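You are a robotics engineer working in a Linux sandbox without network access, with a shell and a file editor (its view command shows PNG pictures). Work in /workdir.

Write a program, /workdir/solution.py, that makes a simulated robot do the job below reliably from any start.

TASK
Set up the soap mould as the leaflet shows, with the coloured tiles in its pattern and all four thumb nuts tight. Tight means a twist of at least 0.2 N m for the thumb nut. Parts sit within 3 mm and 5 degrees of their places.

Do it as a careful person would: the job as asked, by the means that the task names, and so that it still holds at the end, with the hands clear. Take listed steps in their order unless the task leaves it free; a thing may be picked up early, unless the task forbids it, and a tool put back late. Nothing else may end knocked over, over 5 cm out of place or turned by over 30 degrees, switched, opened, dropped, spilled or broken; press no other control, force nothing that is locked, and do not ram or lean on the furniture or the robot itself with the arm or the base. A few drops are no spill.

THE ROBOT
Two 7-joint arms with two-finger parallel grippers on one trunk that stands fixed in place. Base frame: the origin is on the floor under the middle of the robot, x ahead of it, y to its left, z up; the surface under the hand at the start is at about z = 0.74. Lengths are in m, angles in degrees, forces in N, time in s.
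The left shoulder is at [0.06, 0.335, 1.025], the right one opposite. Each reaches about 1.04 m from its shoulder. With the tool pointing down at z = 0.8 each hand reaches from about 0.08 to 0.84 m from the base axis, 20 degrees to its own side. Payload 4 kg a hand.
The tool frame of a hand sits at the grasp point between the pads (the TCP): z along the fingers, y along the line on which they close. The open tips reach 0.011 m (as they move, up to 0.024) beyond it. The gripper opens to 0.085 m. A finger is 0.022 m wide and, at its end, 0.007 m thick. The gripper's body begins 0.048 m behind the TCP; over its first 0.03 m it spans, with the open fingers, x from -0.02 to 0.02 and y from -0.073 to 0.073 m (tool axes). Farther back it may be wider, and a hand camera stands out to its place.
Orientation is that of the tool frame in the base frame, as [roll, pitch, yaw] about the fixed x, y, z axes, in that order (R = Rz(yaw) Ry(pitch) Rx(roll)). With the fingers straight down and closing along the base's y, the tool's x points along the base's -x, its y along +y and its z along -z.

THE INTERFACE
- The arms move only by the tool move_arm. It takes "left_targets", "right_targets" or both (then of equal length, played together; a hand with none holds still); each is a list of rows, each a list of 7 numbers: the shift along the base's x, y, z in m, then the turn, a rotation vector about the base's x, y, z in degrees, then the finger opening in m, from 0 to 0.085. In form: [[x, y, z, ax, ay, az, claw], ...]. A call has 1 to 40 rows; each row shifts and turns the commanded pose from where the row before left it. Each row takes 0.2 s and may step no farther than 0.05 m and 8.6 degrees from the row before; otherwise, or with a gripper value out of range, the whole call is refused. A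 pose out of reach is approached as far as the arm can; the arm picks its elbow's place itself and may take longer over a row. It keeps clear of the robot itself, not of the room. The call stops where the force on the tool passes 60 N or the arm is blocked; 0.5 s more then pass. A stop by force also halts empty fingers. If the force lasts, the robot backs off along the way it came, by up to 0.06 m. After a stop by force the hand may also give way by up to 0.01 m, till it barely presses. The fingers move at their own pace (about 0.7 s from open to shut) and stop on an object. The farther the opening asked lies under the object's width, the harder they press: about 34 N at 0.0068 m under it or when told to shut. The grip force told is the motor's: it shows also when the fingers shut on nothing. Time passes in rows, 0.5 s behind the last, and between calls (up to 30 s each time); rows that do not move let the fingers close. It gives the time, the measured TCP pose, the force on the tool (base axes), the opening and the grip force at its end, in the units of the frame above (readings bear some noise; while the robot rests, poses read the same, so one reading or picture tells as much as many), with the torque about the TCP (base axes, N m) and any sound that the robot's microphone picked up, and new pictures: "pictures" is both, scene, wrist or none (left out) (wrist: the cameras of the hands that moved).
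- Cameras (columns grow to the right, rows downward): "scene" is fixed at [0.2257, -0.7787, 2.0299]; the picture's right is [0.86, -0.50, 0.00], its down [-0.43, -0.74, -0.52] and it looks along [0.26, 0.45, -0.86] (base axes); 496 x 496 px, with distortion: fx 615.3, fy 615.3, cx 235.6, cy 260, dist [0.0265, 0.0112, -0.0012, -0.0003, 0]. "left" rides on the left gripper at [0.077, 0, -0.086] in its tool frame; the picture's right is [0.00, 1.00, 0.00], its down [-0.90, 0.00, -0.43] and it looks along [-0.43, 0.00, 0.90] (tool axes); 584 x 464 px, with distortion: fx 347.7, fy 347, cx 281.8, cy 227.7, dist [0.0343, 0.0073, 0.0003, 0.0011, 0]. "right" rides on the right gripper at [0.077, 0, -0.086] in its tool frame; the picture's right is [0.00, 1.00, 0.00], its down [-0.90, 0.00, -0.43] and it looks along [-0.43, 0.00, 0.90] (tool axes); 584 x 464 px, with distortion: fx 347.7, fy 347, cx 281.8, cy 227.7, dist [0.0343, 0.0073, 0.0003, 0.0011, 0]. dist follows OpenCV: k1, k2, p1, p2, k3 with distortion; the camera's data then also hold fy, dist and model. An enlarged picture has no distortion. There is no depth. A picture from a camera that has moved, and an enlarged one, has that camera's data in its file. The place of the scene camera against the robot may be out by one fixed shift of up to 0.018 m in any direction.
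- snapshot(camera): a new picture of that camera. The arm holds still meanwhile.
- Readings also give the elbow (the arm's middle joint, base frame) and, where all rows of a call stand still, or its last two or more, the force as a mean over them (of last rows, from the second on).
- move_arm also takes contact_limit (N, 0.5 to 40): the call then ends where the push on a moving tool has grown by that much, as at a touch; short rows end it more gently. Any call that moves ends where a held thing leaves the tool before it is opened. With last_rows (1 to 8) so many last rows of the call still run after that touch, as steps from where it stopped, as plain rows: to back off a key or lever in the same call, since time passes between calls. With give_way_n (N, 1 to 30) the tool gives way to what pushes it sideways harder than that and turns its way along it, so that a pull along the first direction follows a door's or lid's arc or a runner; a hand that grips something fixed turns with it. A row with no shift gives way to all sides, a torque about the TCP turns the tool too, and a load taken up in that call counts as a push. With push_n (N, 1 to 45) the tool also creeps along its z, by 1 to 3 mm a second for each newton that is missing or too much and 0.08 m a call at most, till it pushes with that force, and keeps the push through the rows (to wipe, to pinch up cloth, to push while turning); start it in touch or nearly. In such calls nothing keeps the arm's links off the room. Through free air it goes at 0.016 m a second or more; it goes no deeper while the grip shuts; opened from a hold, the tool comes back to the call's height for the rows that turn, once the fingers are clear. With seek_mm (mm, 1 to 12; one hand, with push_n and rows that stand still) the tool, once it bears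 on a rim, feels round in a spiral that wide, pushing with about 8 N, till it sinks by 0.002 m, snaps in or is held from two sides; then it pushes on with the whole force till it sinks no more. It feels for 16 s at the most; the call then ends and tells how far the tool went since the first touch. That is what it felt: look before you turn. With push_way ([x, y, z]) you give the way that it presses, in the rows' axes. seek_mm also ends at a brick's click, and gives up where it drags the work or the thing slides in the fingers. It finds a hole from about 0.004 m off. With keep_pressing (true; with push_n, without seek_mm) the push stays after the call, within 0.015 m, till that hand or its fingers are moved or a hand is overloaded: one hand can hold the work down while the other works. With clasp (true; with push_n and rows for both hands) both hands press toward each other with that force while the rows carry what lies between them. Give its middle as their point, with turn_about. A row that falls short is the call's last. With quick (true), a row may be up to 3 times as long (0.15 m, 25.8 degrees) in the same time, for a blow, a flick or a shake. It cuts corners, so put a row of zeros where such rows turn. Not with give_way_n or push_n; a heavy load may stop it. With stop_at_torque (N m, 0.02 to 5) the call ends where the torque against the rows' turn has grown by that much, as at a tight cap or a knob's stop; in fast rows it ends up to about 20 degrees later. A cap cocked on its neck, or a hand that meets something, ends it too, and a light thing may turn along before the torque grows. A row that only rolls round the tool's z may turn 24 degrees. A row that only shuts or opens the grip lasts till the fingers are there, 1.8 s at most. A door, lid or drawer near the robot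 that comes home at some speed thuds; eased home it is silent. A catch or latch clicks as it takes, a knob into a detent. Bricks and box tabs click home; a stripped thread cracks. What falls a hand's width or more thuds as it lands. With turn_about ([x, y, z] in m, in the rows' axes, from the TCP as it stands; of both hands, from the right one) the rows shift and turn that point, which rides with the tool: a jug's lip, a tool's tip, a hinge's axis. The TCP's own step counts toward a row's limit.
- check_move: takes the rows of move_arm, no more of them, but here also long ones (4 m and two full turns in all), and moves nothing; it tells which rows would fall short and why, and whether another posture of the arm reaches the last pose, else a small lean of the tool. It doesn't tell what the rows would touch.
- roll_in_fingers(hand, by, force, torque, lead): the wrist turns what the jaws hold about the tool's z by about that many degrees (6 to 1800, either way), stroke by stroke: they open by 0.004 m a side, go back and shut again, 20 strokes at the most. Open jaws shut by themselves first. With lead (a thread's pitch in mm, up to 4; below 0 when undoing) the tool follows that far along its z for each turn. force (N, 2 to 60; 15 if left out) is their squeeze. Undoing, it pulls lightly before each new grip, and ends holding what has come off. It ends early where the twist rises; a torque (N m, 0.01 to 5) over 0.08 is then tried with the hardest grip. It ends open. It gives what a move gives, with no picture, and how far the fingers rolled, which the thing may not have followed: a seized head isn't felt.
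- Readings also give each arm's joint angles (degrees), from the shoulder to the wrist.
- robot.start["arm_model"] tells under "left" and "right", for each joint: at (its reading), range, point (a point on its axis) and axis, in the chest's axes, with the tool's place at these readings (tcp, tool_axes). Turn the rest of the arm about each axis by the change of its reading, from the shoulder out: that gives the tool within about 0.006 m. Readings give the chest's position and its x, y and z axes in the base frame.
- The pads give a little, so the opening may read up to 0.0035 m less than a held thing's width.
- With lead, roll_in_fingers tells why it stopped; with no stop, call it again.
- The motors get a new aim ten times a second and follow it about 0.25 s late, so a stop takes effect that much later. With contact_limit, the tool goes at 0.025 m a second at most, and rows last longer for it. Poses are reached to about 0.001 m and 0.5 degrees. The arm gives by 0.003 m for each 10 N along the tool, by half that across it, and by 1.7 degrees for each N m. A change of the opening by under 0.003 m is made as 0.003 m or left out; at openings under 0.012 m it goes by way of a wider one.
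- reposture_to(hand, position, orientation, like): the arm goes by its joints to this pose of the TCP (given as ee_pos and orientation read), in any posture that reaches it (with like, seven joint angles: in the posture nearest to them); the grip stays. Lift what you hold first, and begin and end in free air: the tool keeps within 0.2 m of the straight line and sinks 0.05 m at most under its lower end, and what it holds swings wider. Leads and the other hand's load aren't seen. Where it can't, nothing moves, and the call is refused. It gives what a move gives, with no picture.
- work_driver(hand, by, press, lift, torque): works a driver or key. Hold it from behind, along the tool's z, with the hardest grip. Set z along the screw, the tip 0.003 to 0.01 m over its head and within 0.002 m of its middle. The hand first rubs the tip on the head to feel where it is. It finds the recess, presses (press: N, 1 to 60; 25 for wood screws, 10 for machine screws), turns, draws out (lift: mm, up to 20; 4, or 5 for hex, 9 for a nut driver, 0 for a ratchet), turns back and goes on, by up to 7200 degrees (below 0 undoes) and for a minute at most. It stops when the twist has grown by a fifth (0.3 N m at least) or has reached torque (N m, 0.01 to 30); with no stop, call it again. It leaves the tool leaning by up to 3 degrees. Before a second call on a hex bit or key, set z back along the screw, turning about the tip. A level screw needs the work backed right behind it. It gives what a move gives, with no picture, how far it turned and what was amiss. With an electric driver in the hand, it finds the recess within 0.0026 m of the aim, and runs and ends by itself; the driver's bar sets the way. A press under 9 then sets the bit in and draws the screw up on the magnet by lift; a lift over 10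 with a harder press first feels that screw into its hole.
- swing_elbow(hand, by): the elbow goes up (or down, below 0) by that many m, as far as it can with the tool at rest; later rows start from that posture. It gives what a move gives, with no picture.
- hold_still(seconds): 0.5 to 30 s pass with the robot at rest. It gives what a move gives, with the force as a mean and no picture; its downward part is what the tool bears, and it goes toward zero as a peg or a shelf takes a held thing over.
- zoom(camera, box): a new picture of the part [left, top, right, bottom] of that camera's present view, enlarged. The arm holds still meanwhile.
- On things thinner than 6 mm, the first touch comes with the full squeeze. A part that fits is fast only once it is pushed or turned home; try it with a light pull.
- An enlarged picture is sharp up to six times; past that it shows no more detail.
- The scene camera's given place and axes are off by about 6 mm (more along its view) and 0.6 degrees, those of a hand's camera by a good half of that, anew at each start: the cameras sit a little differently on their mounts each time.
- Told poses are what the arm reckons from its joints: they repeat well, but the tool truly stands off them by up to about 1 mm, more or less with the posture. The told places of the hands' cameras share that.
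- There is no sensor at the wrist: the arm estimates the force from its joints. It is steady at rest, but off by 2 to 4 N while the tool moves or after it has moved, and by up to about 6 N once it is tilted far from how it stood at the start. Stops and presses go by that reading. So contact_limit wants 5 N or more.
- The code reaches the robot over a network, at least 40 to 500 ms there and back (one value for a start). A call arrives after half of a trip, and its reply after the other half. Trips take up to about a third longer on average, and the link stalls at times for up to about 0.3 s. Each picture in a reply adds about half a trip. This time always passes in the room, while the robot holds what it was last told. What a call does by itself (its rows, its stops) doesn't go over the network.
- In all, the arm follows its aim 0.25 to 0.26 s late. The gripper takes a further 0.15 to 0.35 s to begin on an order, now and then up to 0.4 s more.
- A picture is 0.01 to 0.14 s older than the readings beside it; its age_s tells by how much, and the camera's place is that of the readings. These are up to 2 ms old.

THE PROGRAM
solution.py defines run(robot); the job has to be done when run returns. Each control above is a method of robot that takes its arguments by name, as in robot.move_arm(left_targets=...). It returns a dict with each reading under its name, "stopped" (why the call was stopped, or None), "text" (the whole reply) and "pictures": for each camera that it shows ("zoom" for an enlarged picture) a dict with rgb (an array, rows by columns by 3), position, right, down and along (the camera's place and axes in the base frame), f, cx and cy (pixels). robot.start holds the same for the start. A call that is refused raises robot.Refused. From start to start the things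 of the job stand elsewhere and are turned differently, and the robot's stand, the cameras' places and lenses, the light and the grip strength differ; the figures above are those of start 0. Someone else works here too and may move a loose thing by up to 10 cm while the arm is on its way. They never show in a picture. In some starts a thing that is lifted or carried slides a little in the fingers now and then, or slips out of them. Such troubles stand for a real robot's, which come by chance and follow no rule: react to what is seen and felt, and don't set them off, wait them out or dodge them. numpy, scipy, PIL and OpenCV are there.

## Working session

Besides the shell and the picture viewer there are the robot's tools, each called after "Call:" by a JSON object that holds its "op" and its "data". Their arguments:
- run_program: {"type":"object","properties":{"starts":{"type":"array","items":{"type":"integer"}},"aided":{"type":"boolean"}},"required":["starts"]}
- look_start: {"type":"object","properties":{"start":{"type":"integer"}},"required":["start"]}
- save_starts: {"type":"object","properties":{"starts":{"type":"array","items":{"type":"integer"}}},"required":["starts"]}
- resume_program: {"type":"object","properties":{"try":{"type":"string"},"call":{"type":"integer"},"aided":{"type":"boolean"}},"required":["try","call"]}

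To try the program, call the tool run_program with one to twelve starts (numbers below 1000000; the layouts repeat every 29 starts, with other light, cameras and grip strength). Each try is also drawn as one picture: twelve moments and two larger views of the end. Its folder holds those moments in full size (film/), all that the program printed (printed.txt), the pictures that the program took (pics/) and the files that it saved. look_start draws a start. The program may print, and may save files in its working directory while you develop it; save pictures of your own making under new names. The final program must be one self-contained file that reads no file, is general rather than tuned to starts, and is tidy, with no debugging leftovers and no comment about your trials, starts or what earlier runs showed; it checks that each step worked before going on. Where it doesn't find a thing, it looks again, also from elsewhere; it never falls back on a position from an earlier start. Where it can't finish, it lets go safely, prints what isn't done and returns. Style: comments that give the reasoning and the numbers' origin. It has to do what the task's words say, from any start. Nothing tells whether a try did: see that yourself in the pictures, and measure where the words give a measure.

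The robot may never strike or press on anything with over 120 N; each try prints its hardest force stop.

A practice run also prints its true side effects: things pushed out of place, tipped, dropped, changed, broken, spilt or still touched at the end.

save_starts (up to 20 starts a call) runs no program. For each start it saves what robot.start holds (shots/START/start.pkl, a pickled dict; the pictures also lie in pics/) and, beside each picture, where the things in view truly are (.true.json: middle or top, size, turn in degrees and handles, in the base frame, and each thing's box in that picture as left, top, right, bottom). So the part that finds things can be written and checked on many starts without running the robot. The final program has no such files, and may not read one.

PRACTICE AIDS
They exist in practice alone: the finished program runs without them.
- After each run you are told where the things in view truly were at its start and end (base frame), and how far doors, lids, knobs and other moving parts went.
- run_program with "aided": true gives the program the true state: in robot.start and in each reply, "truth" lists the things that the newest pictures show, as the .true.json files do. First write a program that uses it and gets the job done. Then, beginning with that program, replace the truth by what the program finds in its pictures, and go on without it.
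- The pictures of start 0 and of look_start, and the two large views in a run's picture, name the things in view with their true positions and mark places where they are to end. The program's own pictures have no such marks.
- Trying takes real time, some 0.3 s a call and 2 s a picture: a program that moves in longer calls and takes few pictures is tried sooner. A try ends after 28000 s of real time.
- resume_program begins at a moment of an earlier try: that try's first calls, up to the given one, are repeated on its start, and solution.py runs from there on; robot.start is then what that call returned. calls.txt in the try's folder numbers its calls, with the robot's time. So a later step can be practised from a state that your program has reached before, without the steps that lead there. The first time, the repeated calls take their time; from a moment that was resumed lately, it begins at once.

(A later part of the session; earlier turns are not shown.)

View /workdir/dev/v/e0.png

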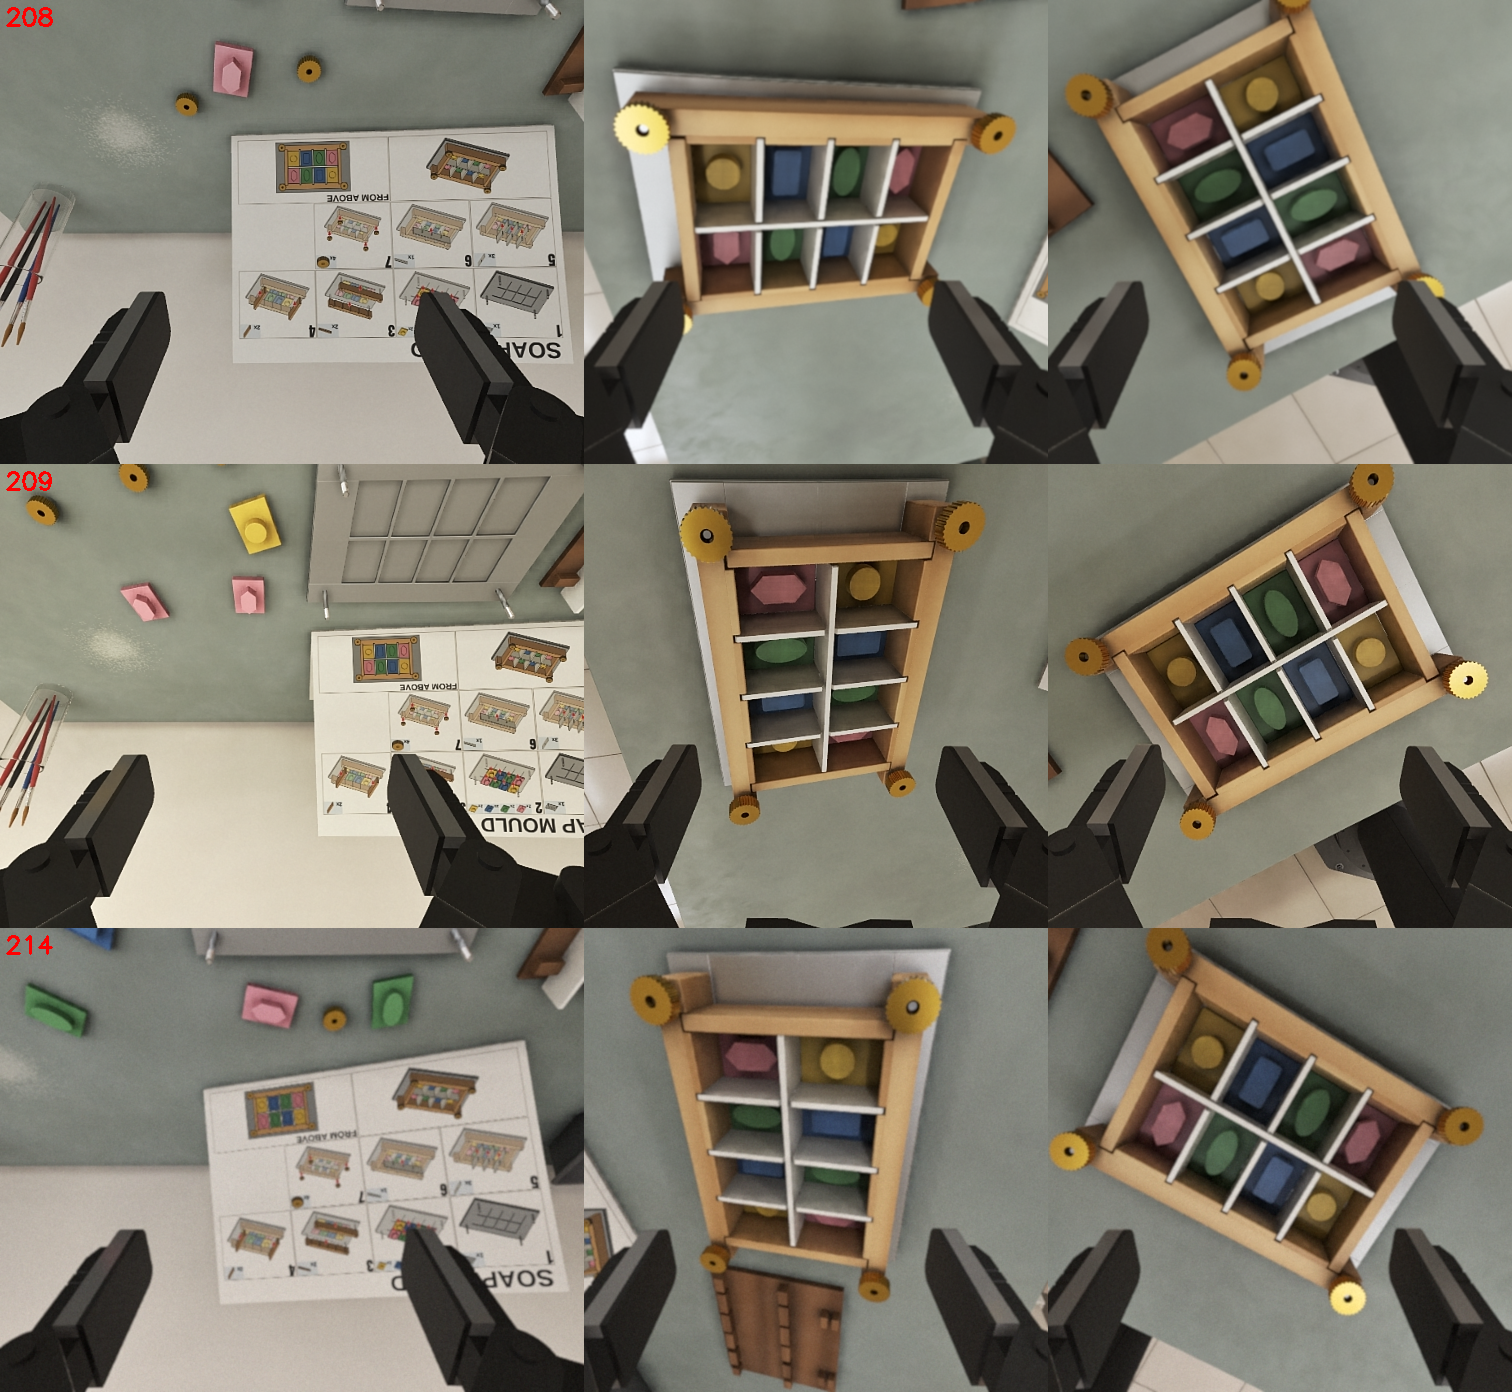

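View /workdir/dev/v/e1.png

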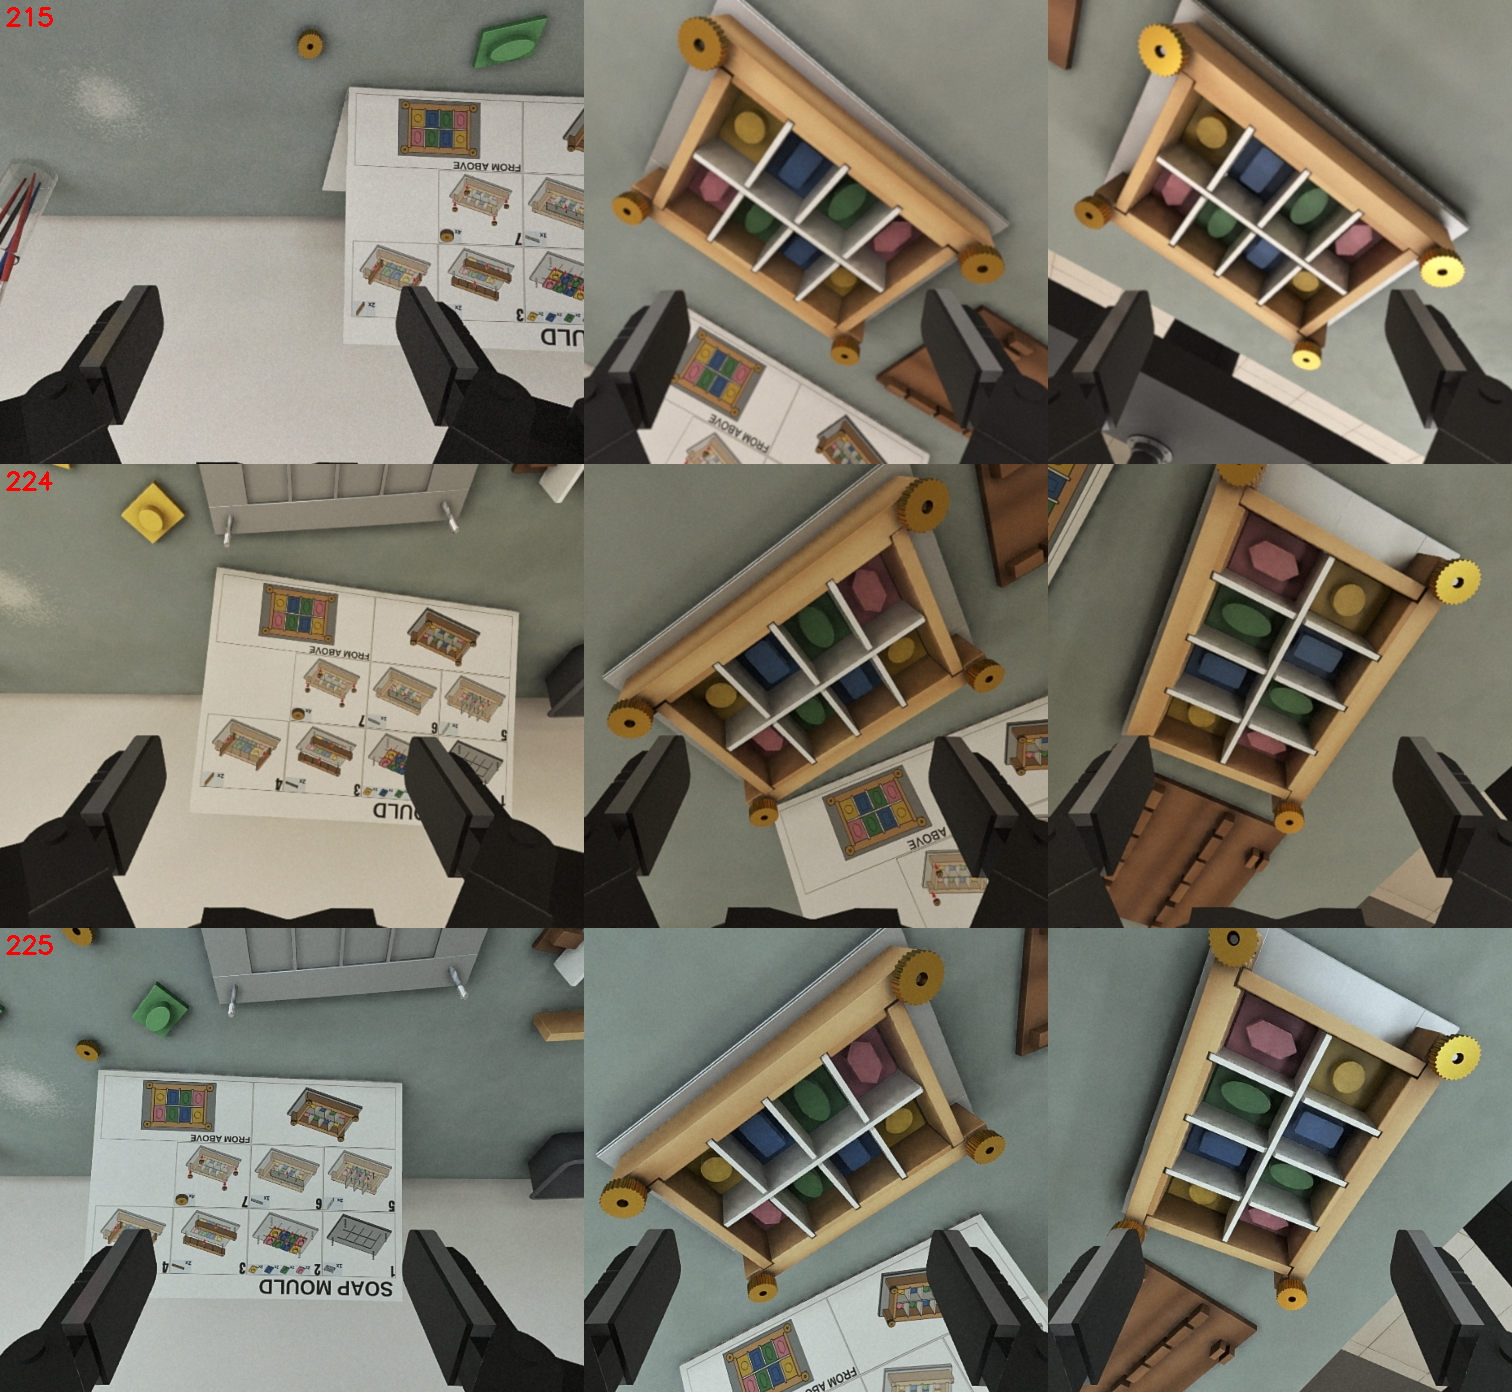

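View /workdir/dev/v/e2.png

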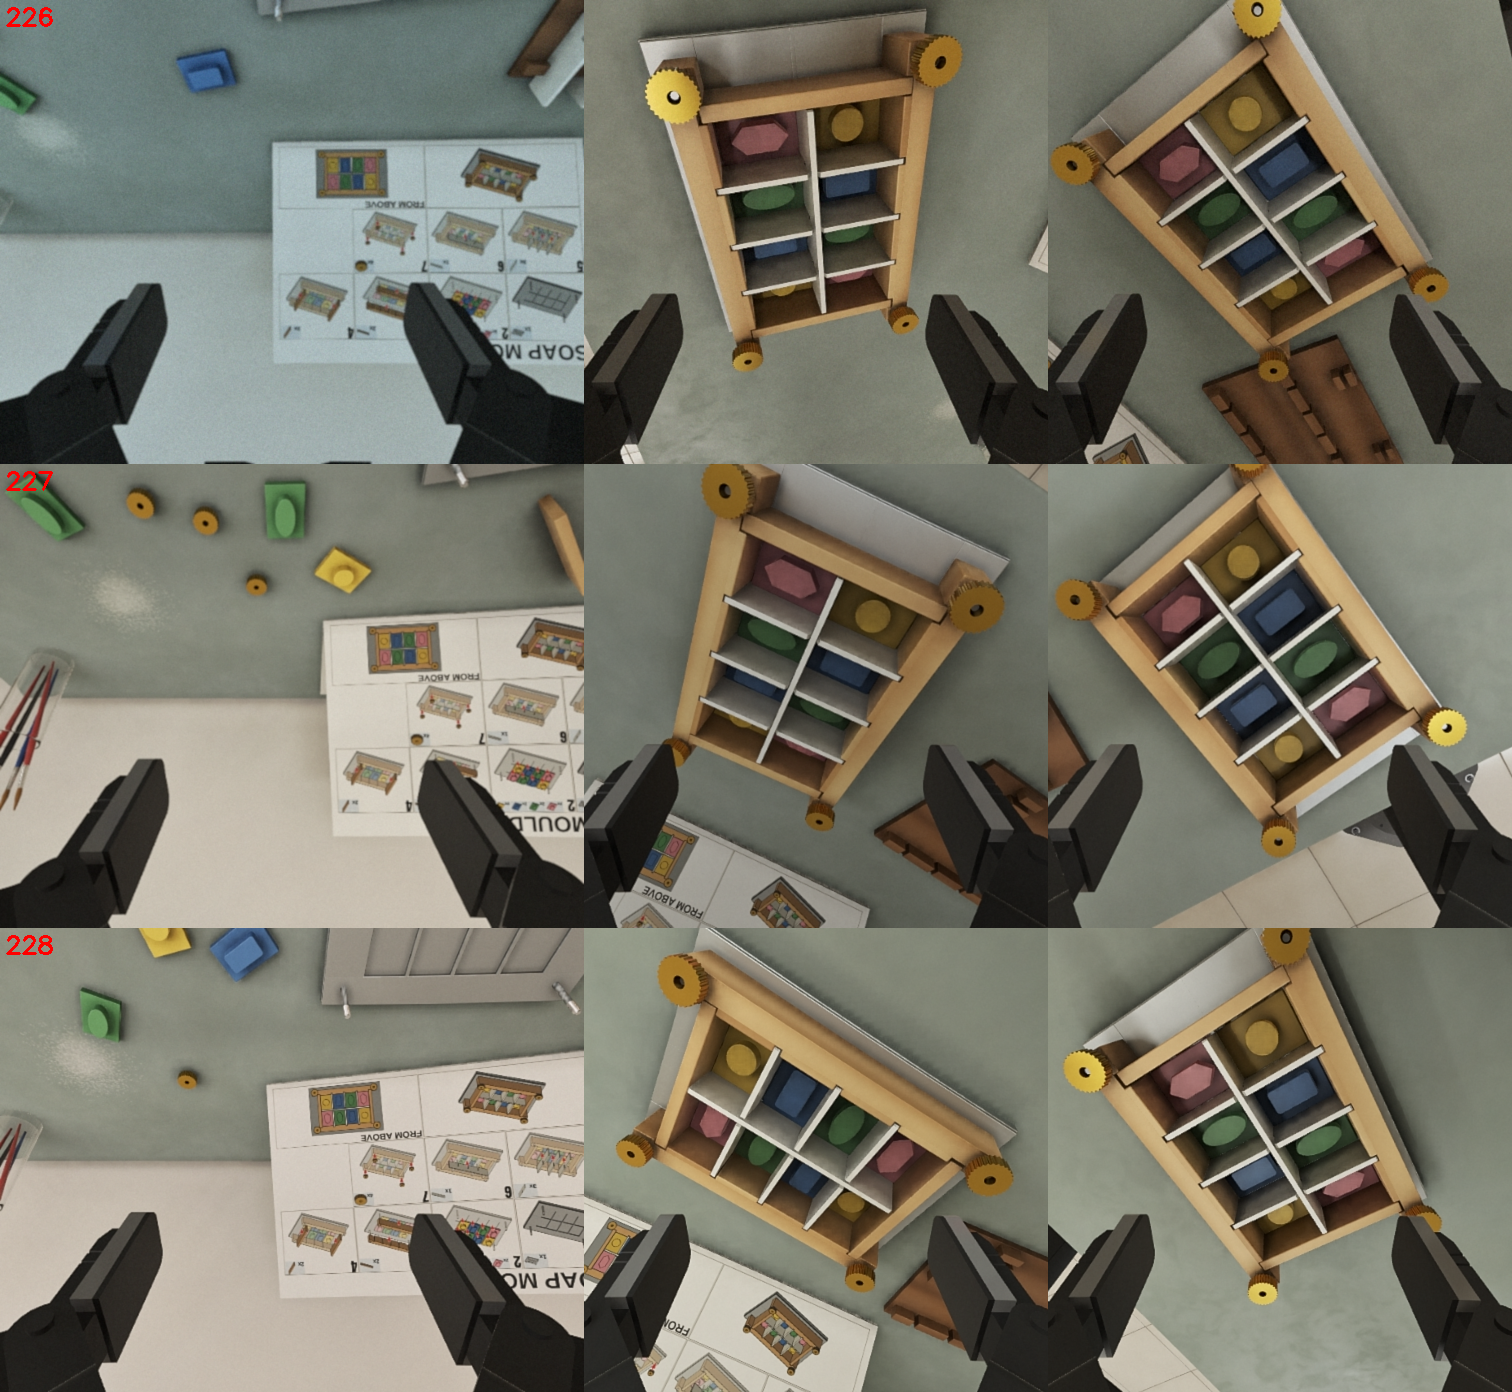

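View /workdir/dev/v/e3.png

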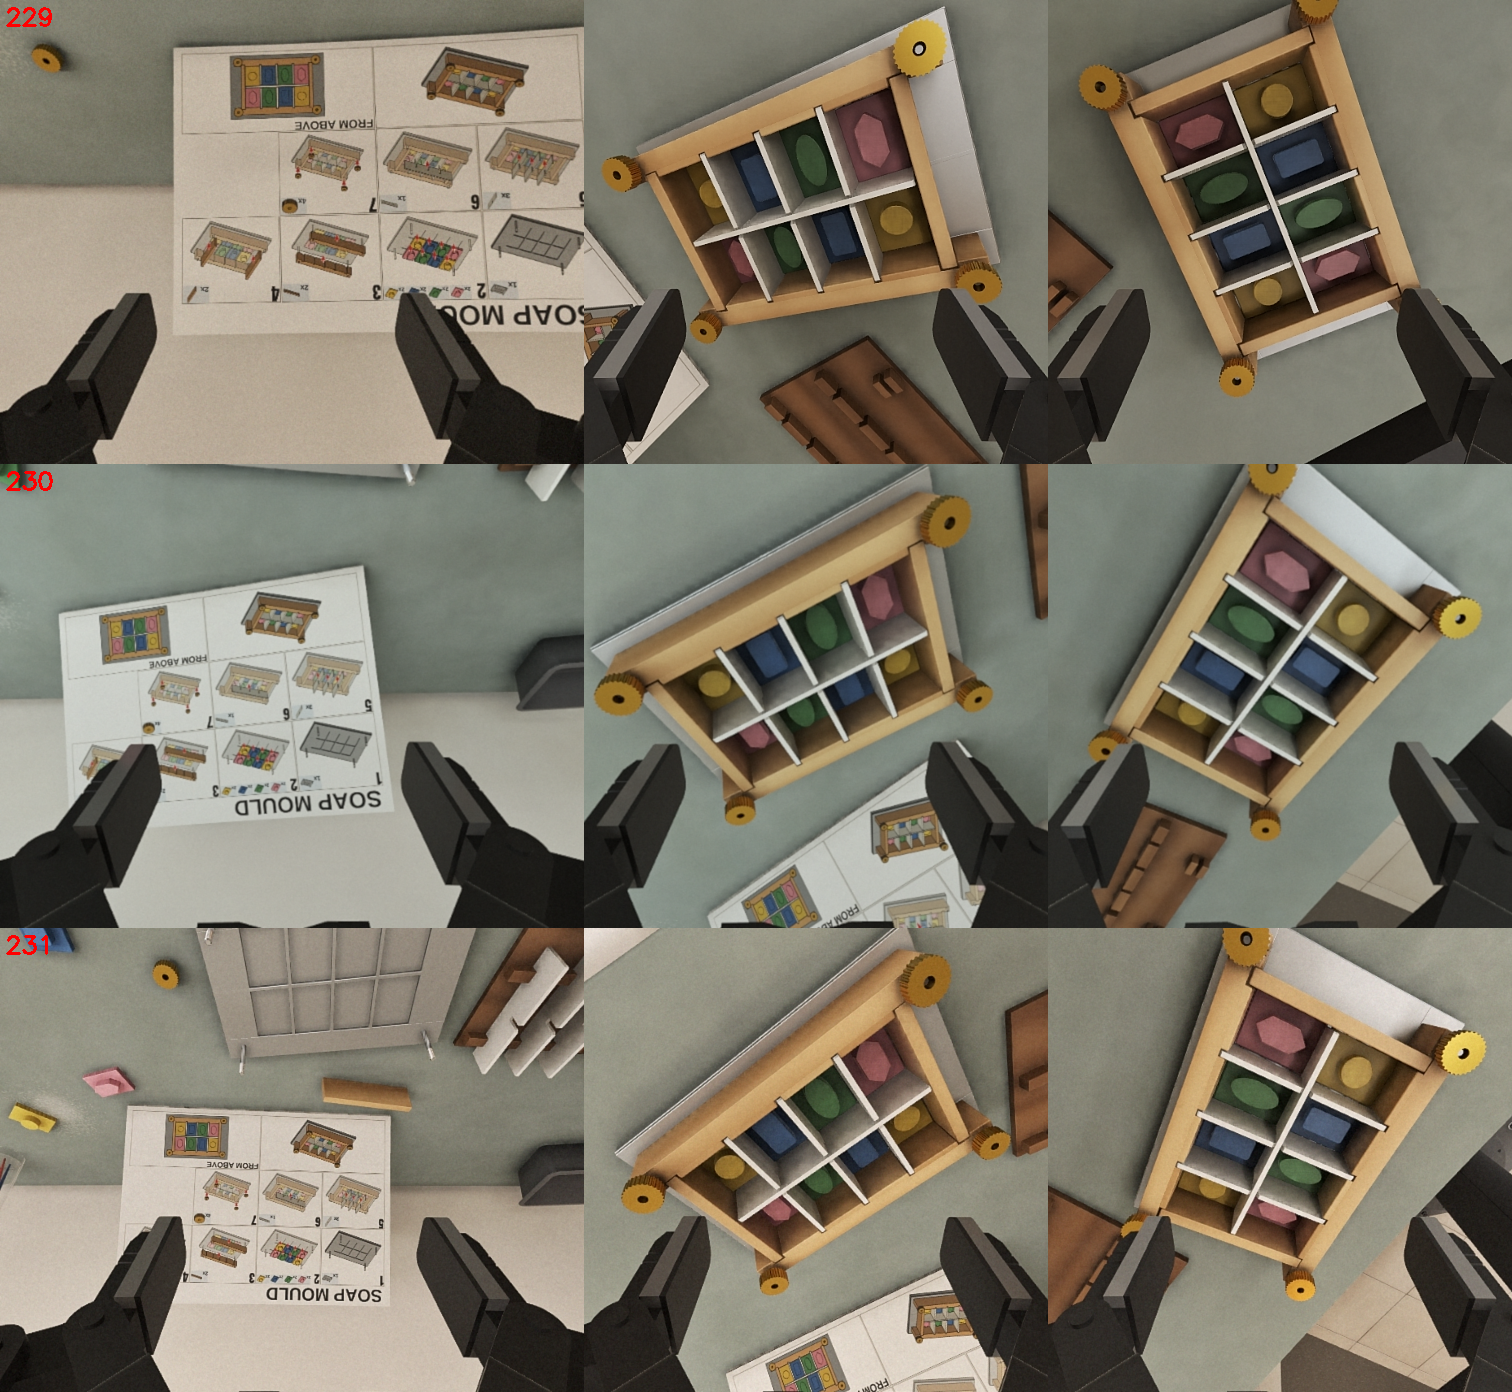

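```bash
cd /workdir; md5sum solution.py runs/047_start*/solution.py | awk '{print $1}' | uniq -c; grep -nE "open\(|pickle|#dev|note\(|truth|/workdir" solution.py; grep -H . runs/047_start*/printed.txt | grep -v "is set up" | cut -c1-200
```

```text
     13 fff3a006c6e36bbde379198e77f45a01
runs/047_start215/printed.txt:end board at (-95, 0) mm on the base: the end board slipped out of the left hand
runs/047_start225/printed.txt:end board at (-95, 0) mm on the base: the end board does not go in
runs/047_start226/printed.txt:end board at (95, 0) mm on the base: the end board does not go in
runs/047_start230/printed.txt:short divider at (0, 0) mm on the base: the short divider slipped out of the left hand
runs/047_start230/printed.txt:short divider at (0, 0) mm on the base: the left arm was stopped: stopped in row 1 (left hand): the held thing left the tool; the commanded pose is now the measured one
runs/047_start231/printed.txt:grooved side at (0, -70) mm on the base: the grooved side does not go in
runs/047_start231/printed.txt:end board at (-95, 0) mm on the base: the end board does not go in
```

View /workdir/runs/047_start230/film.png

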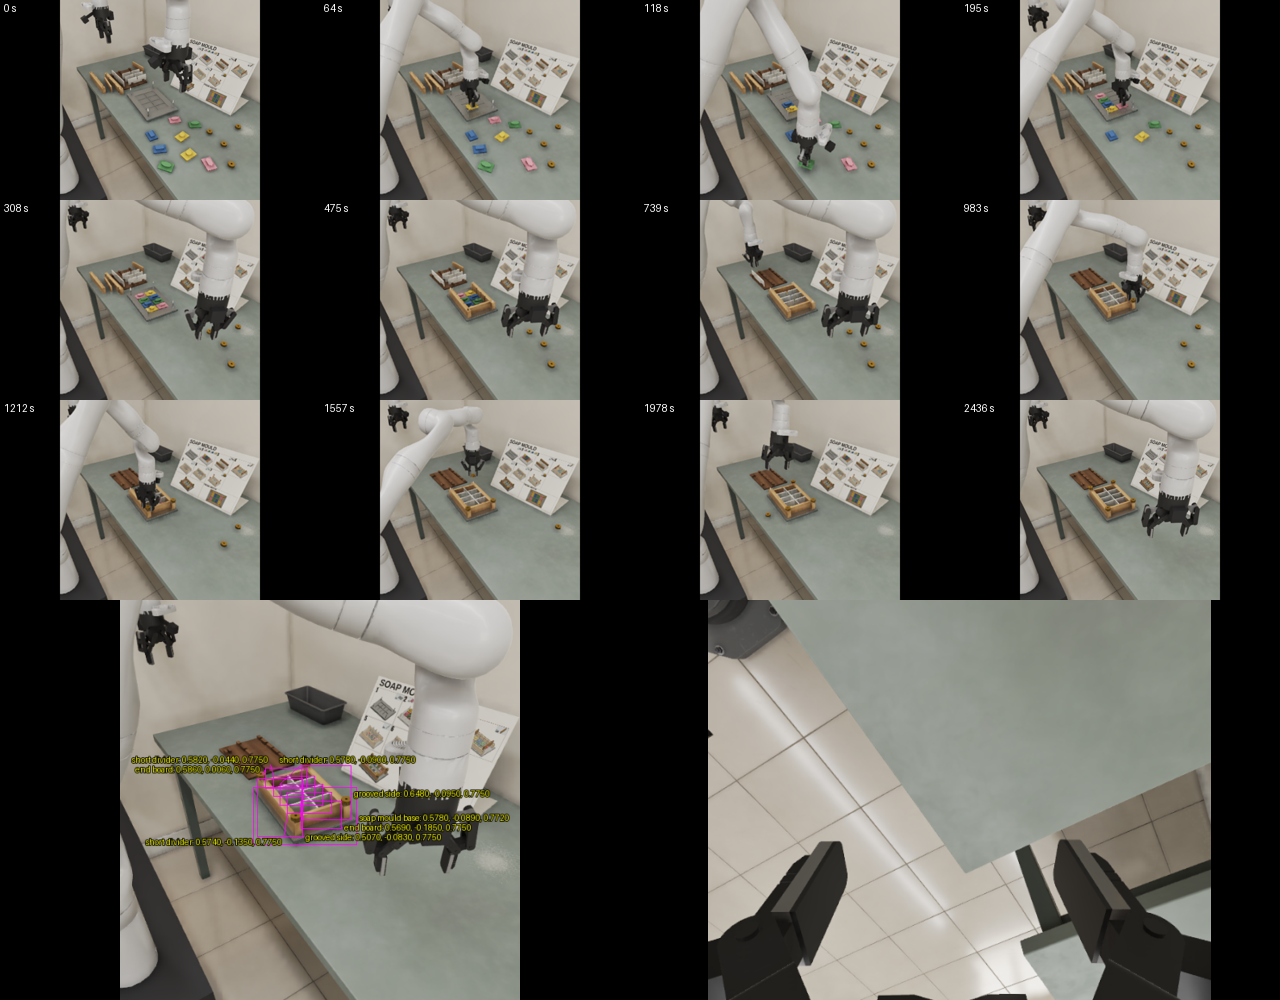

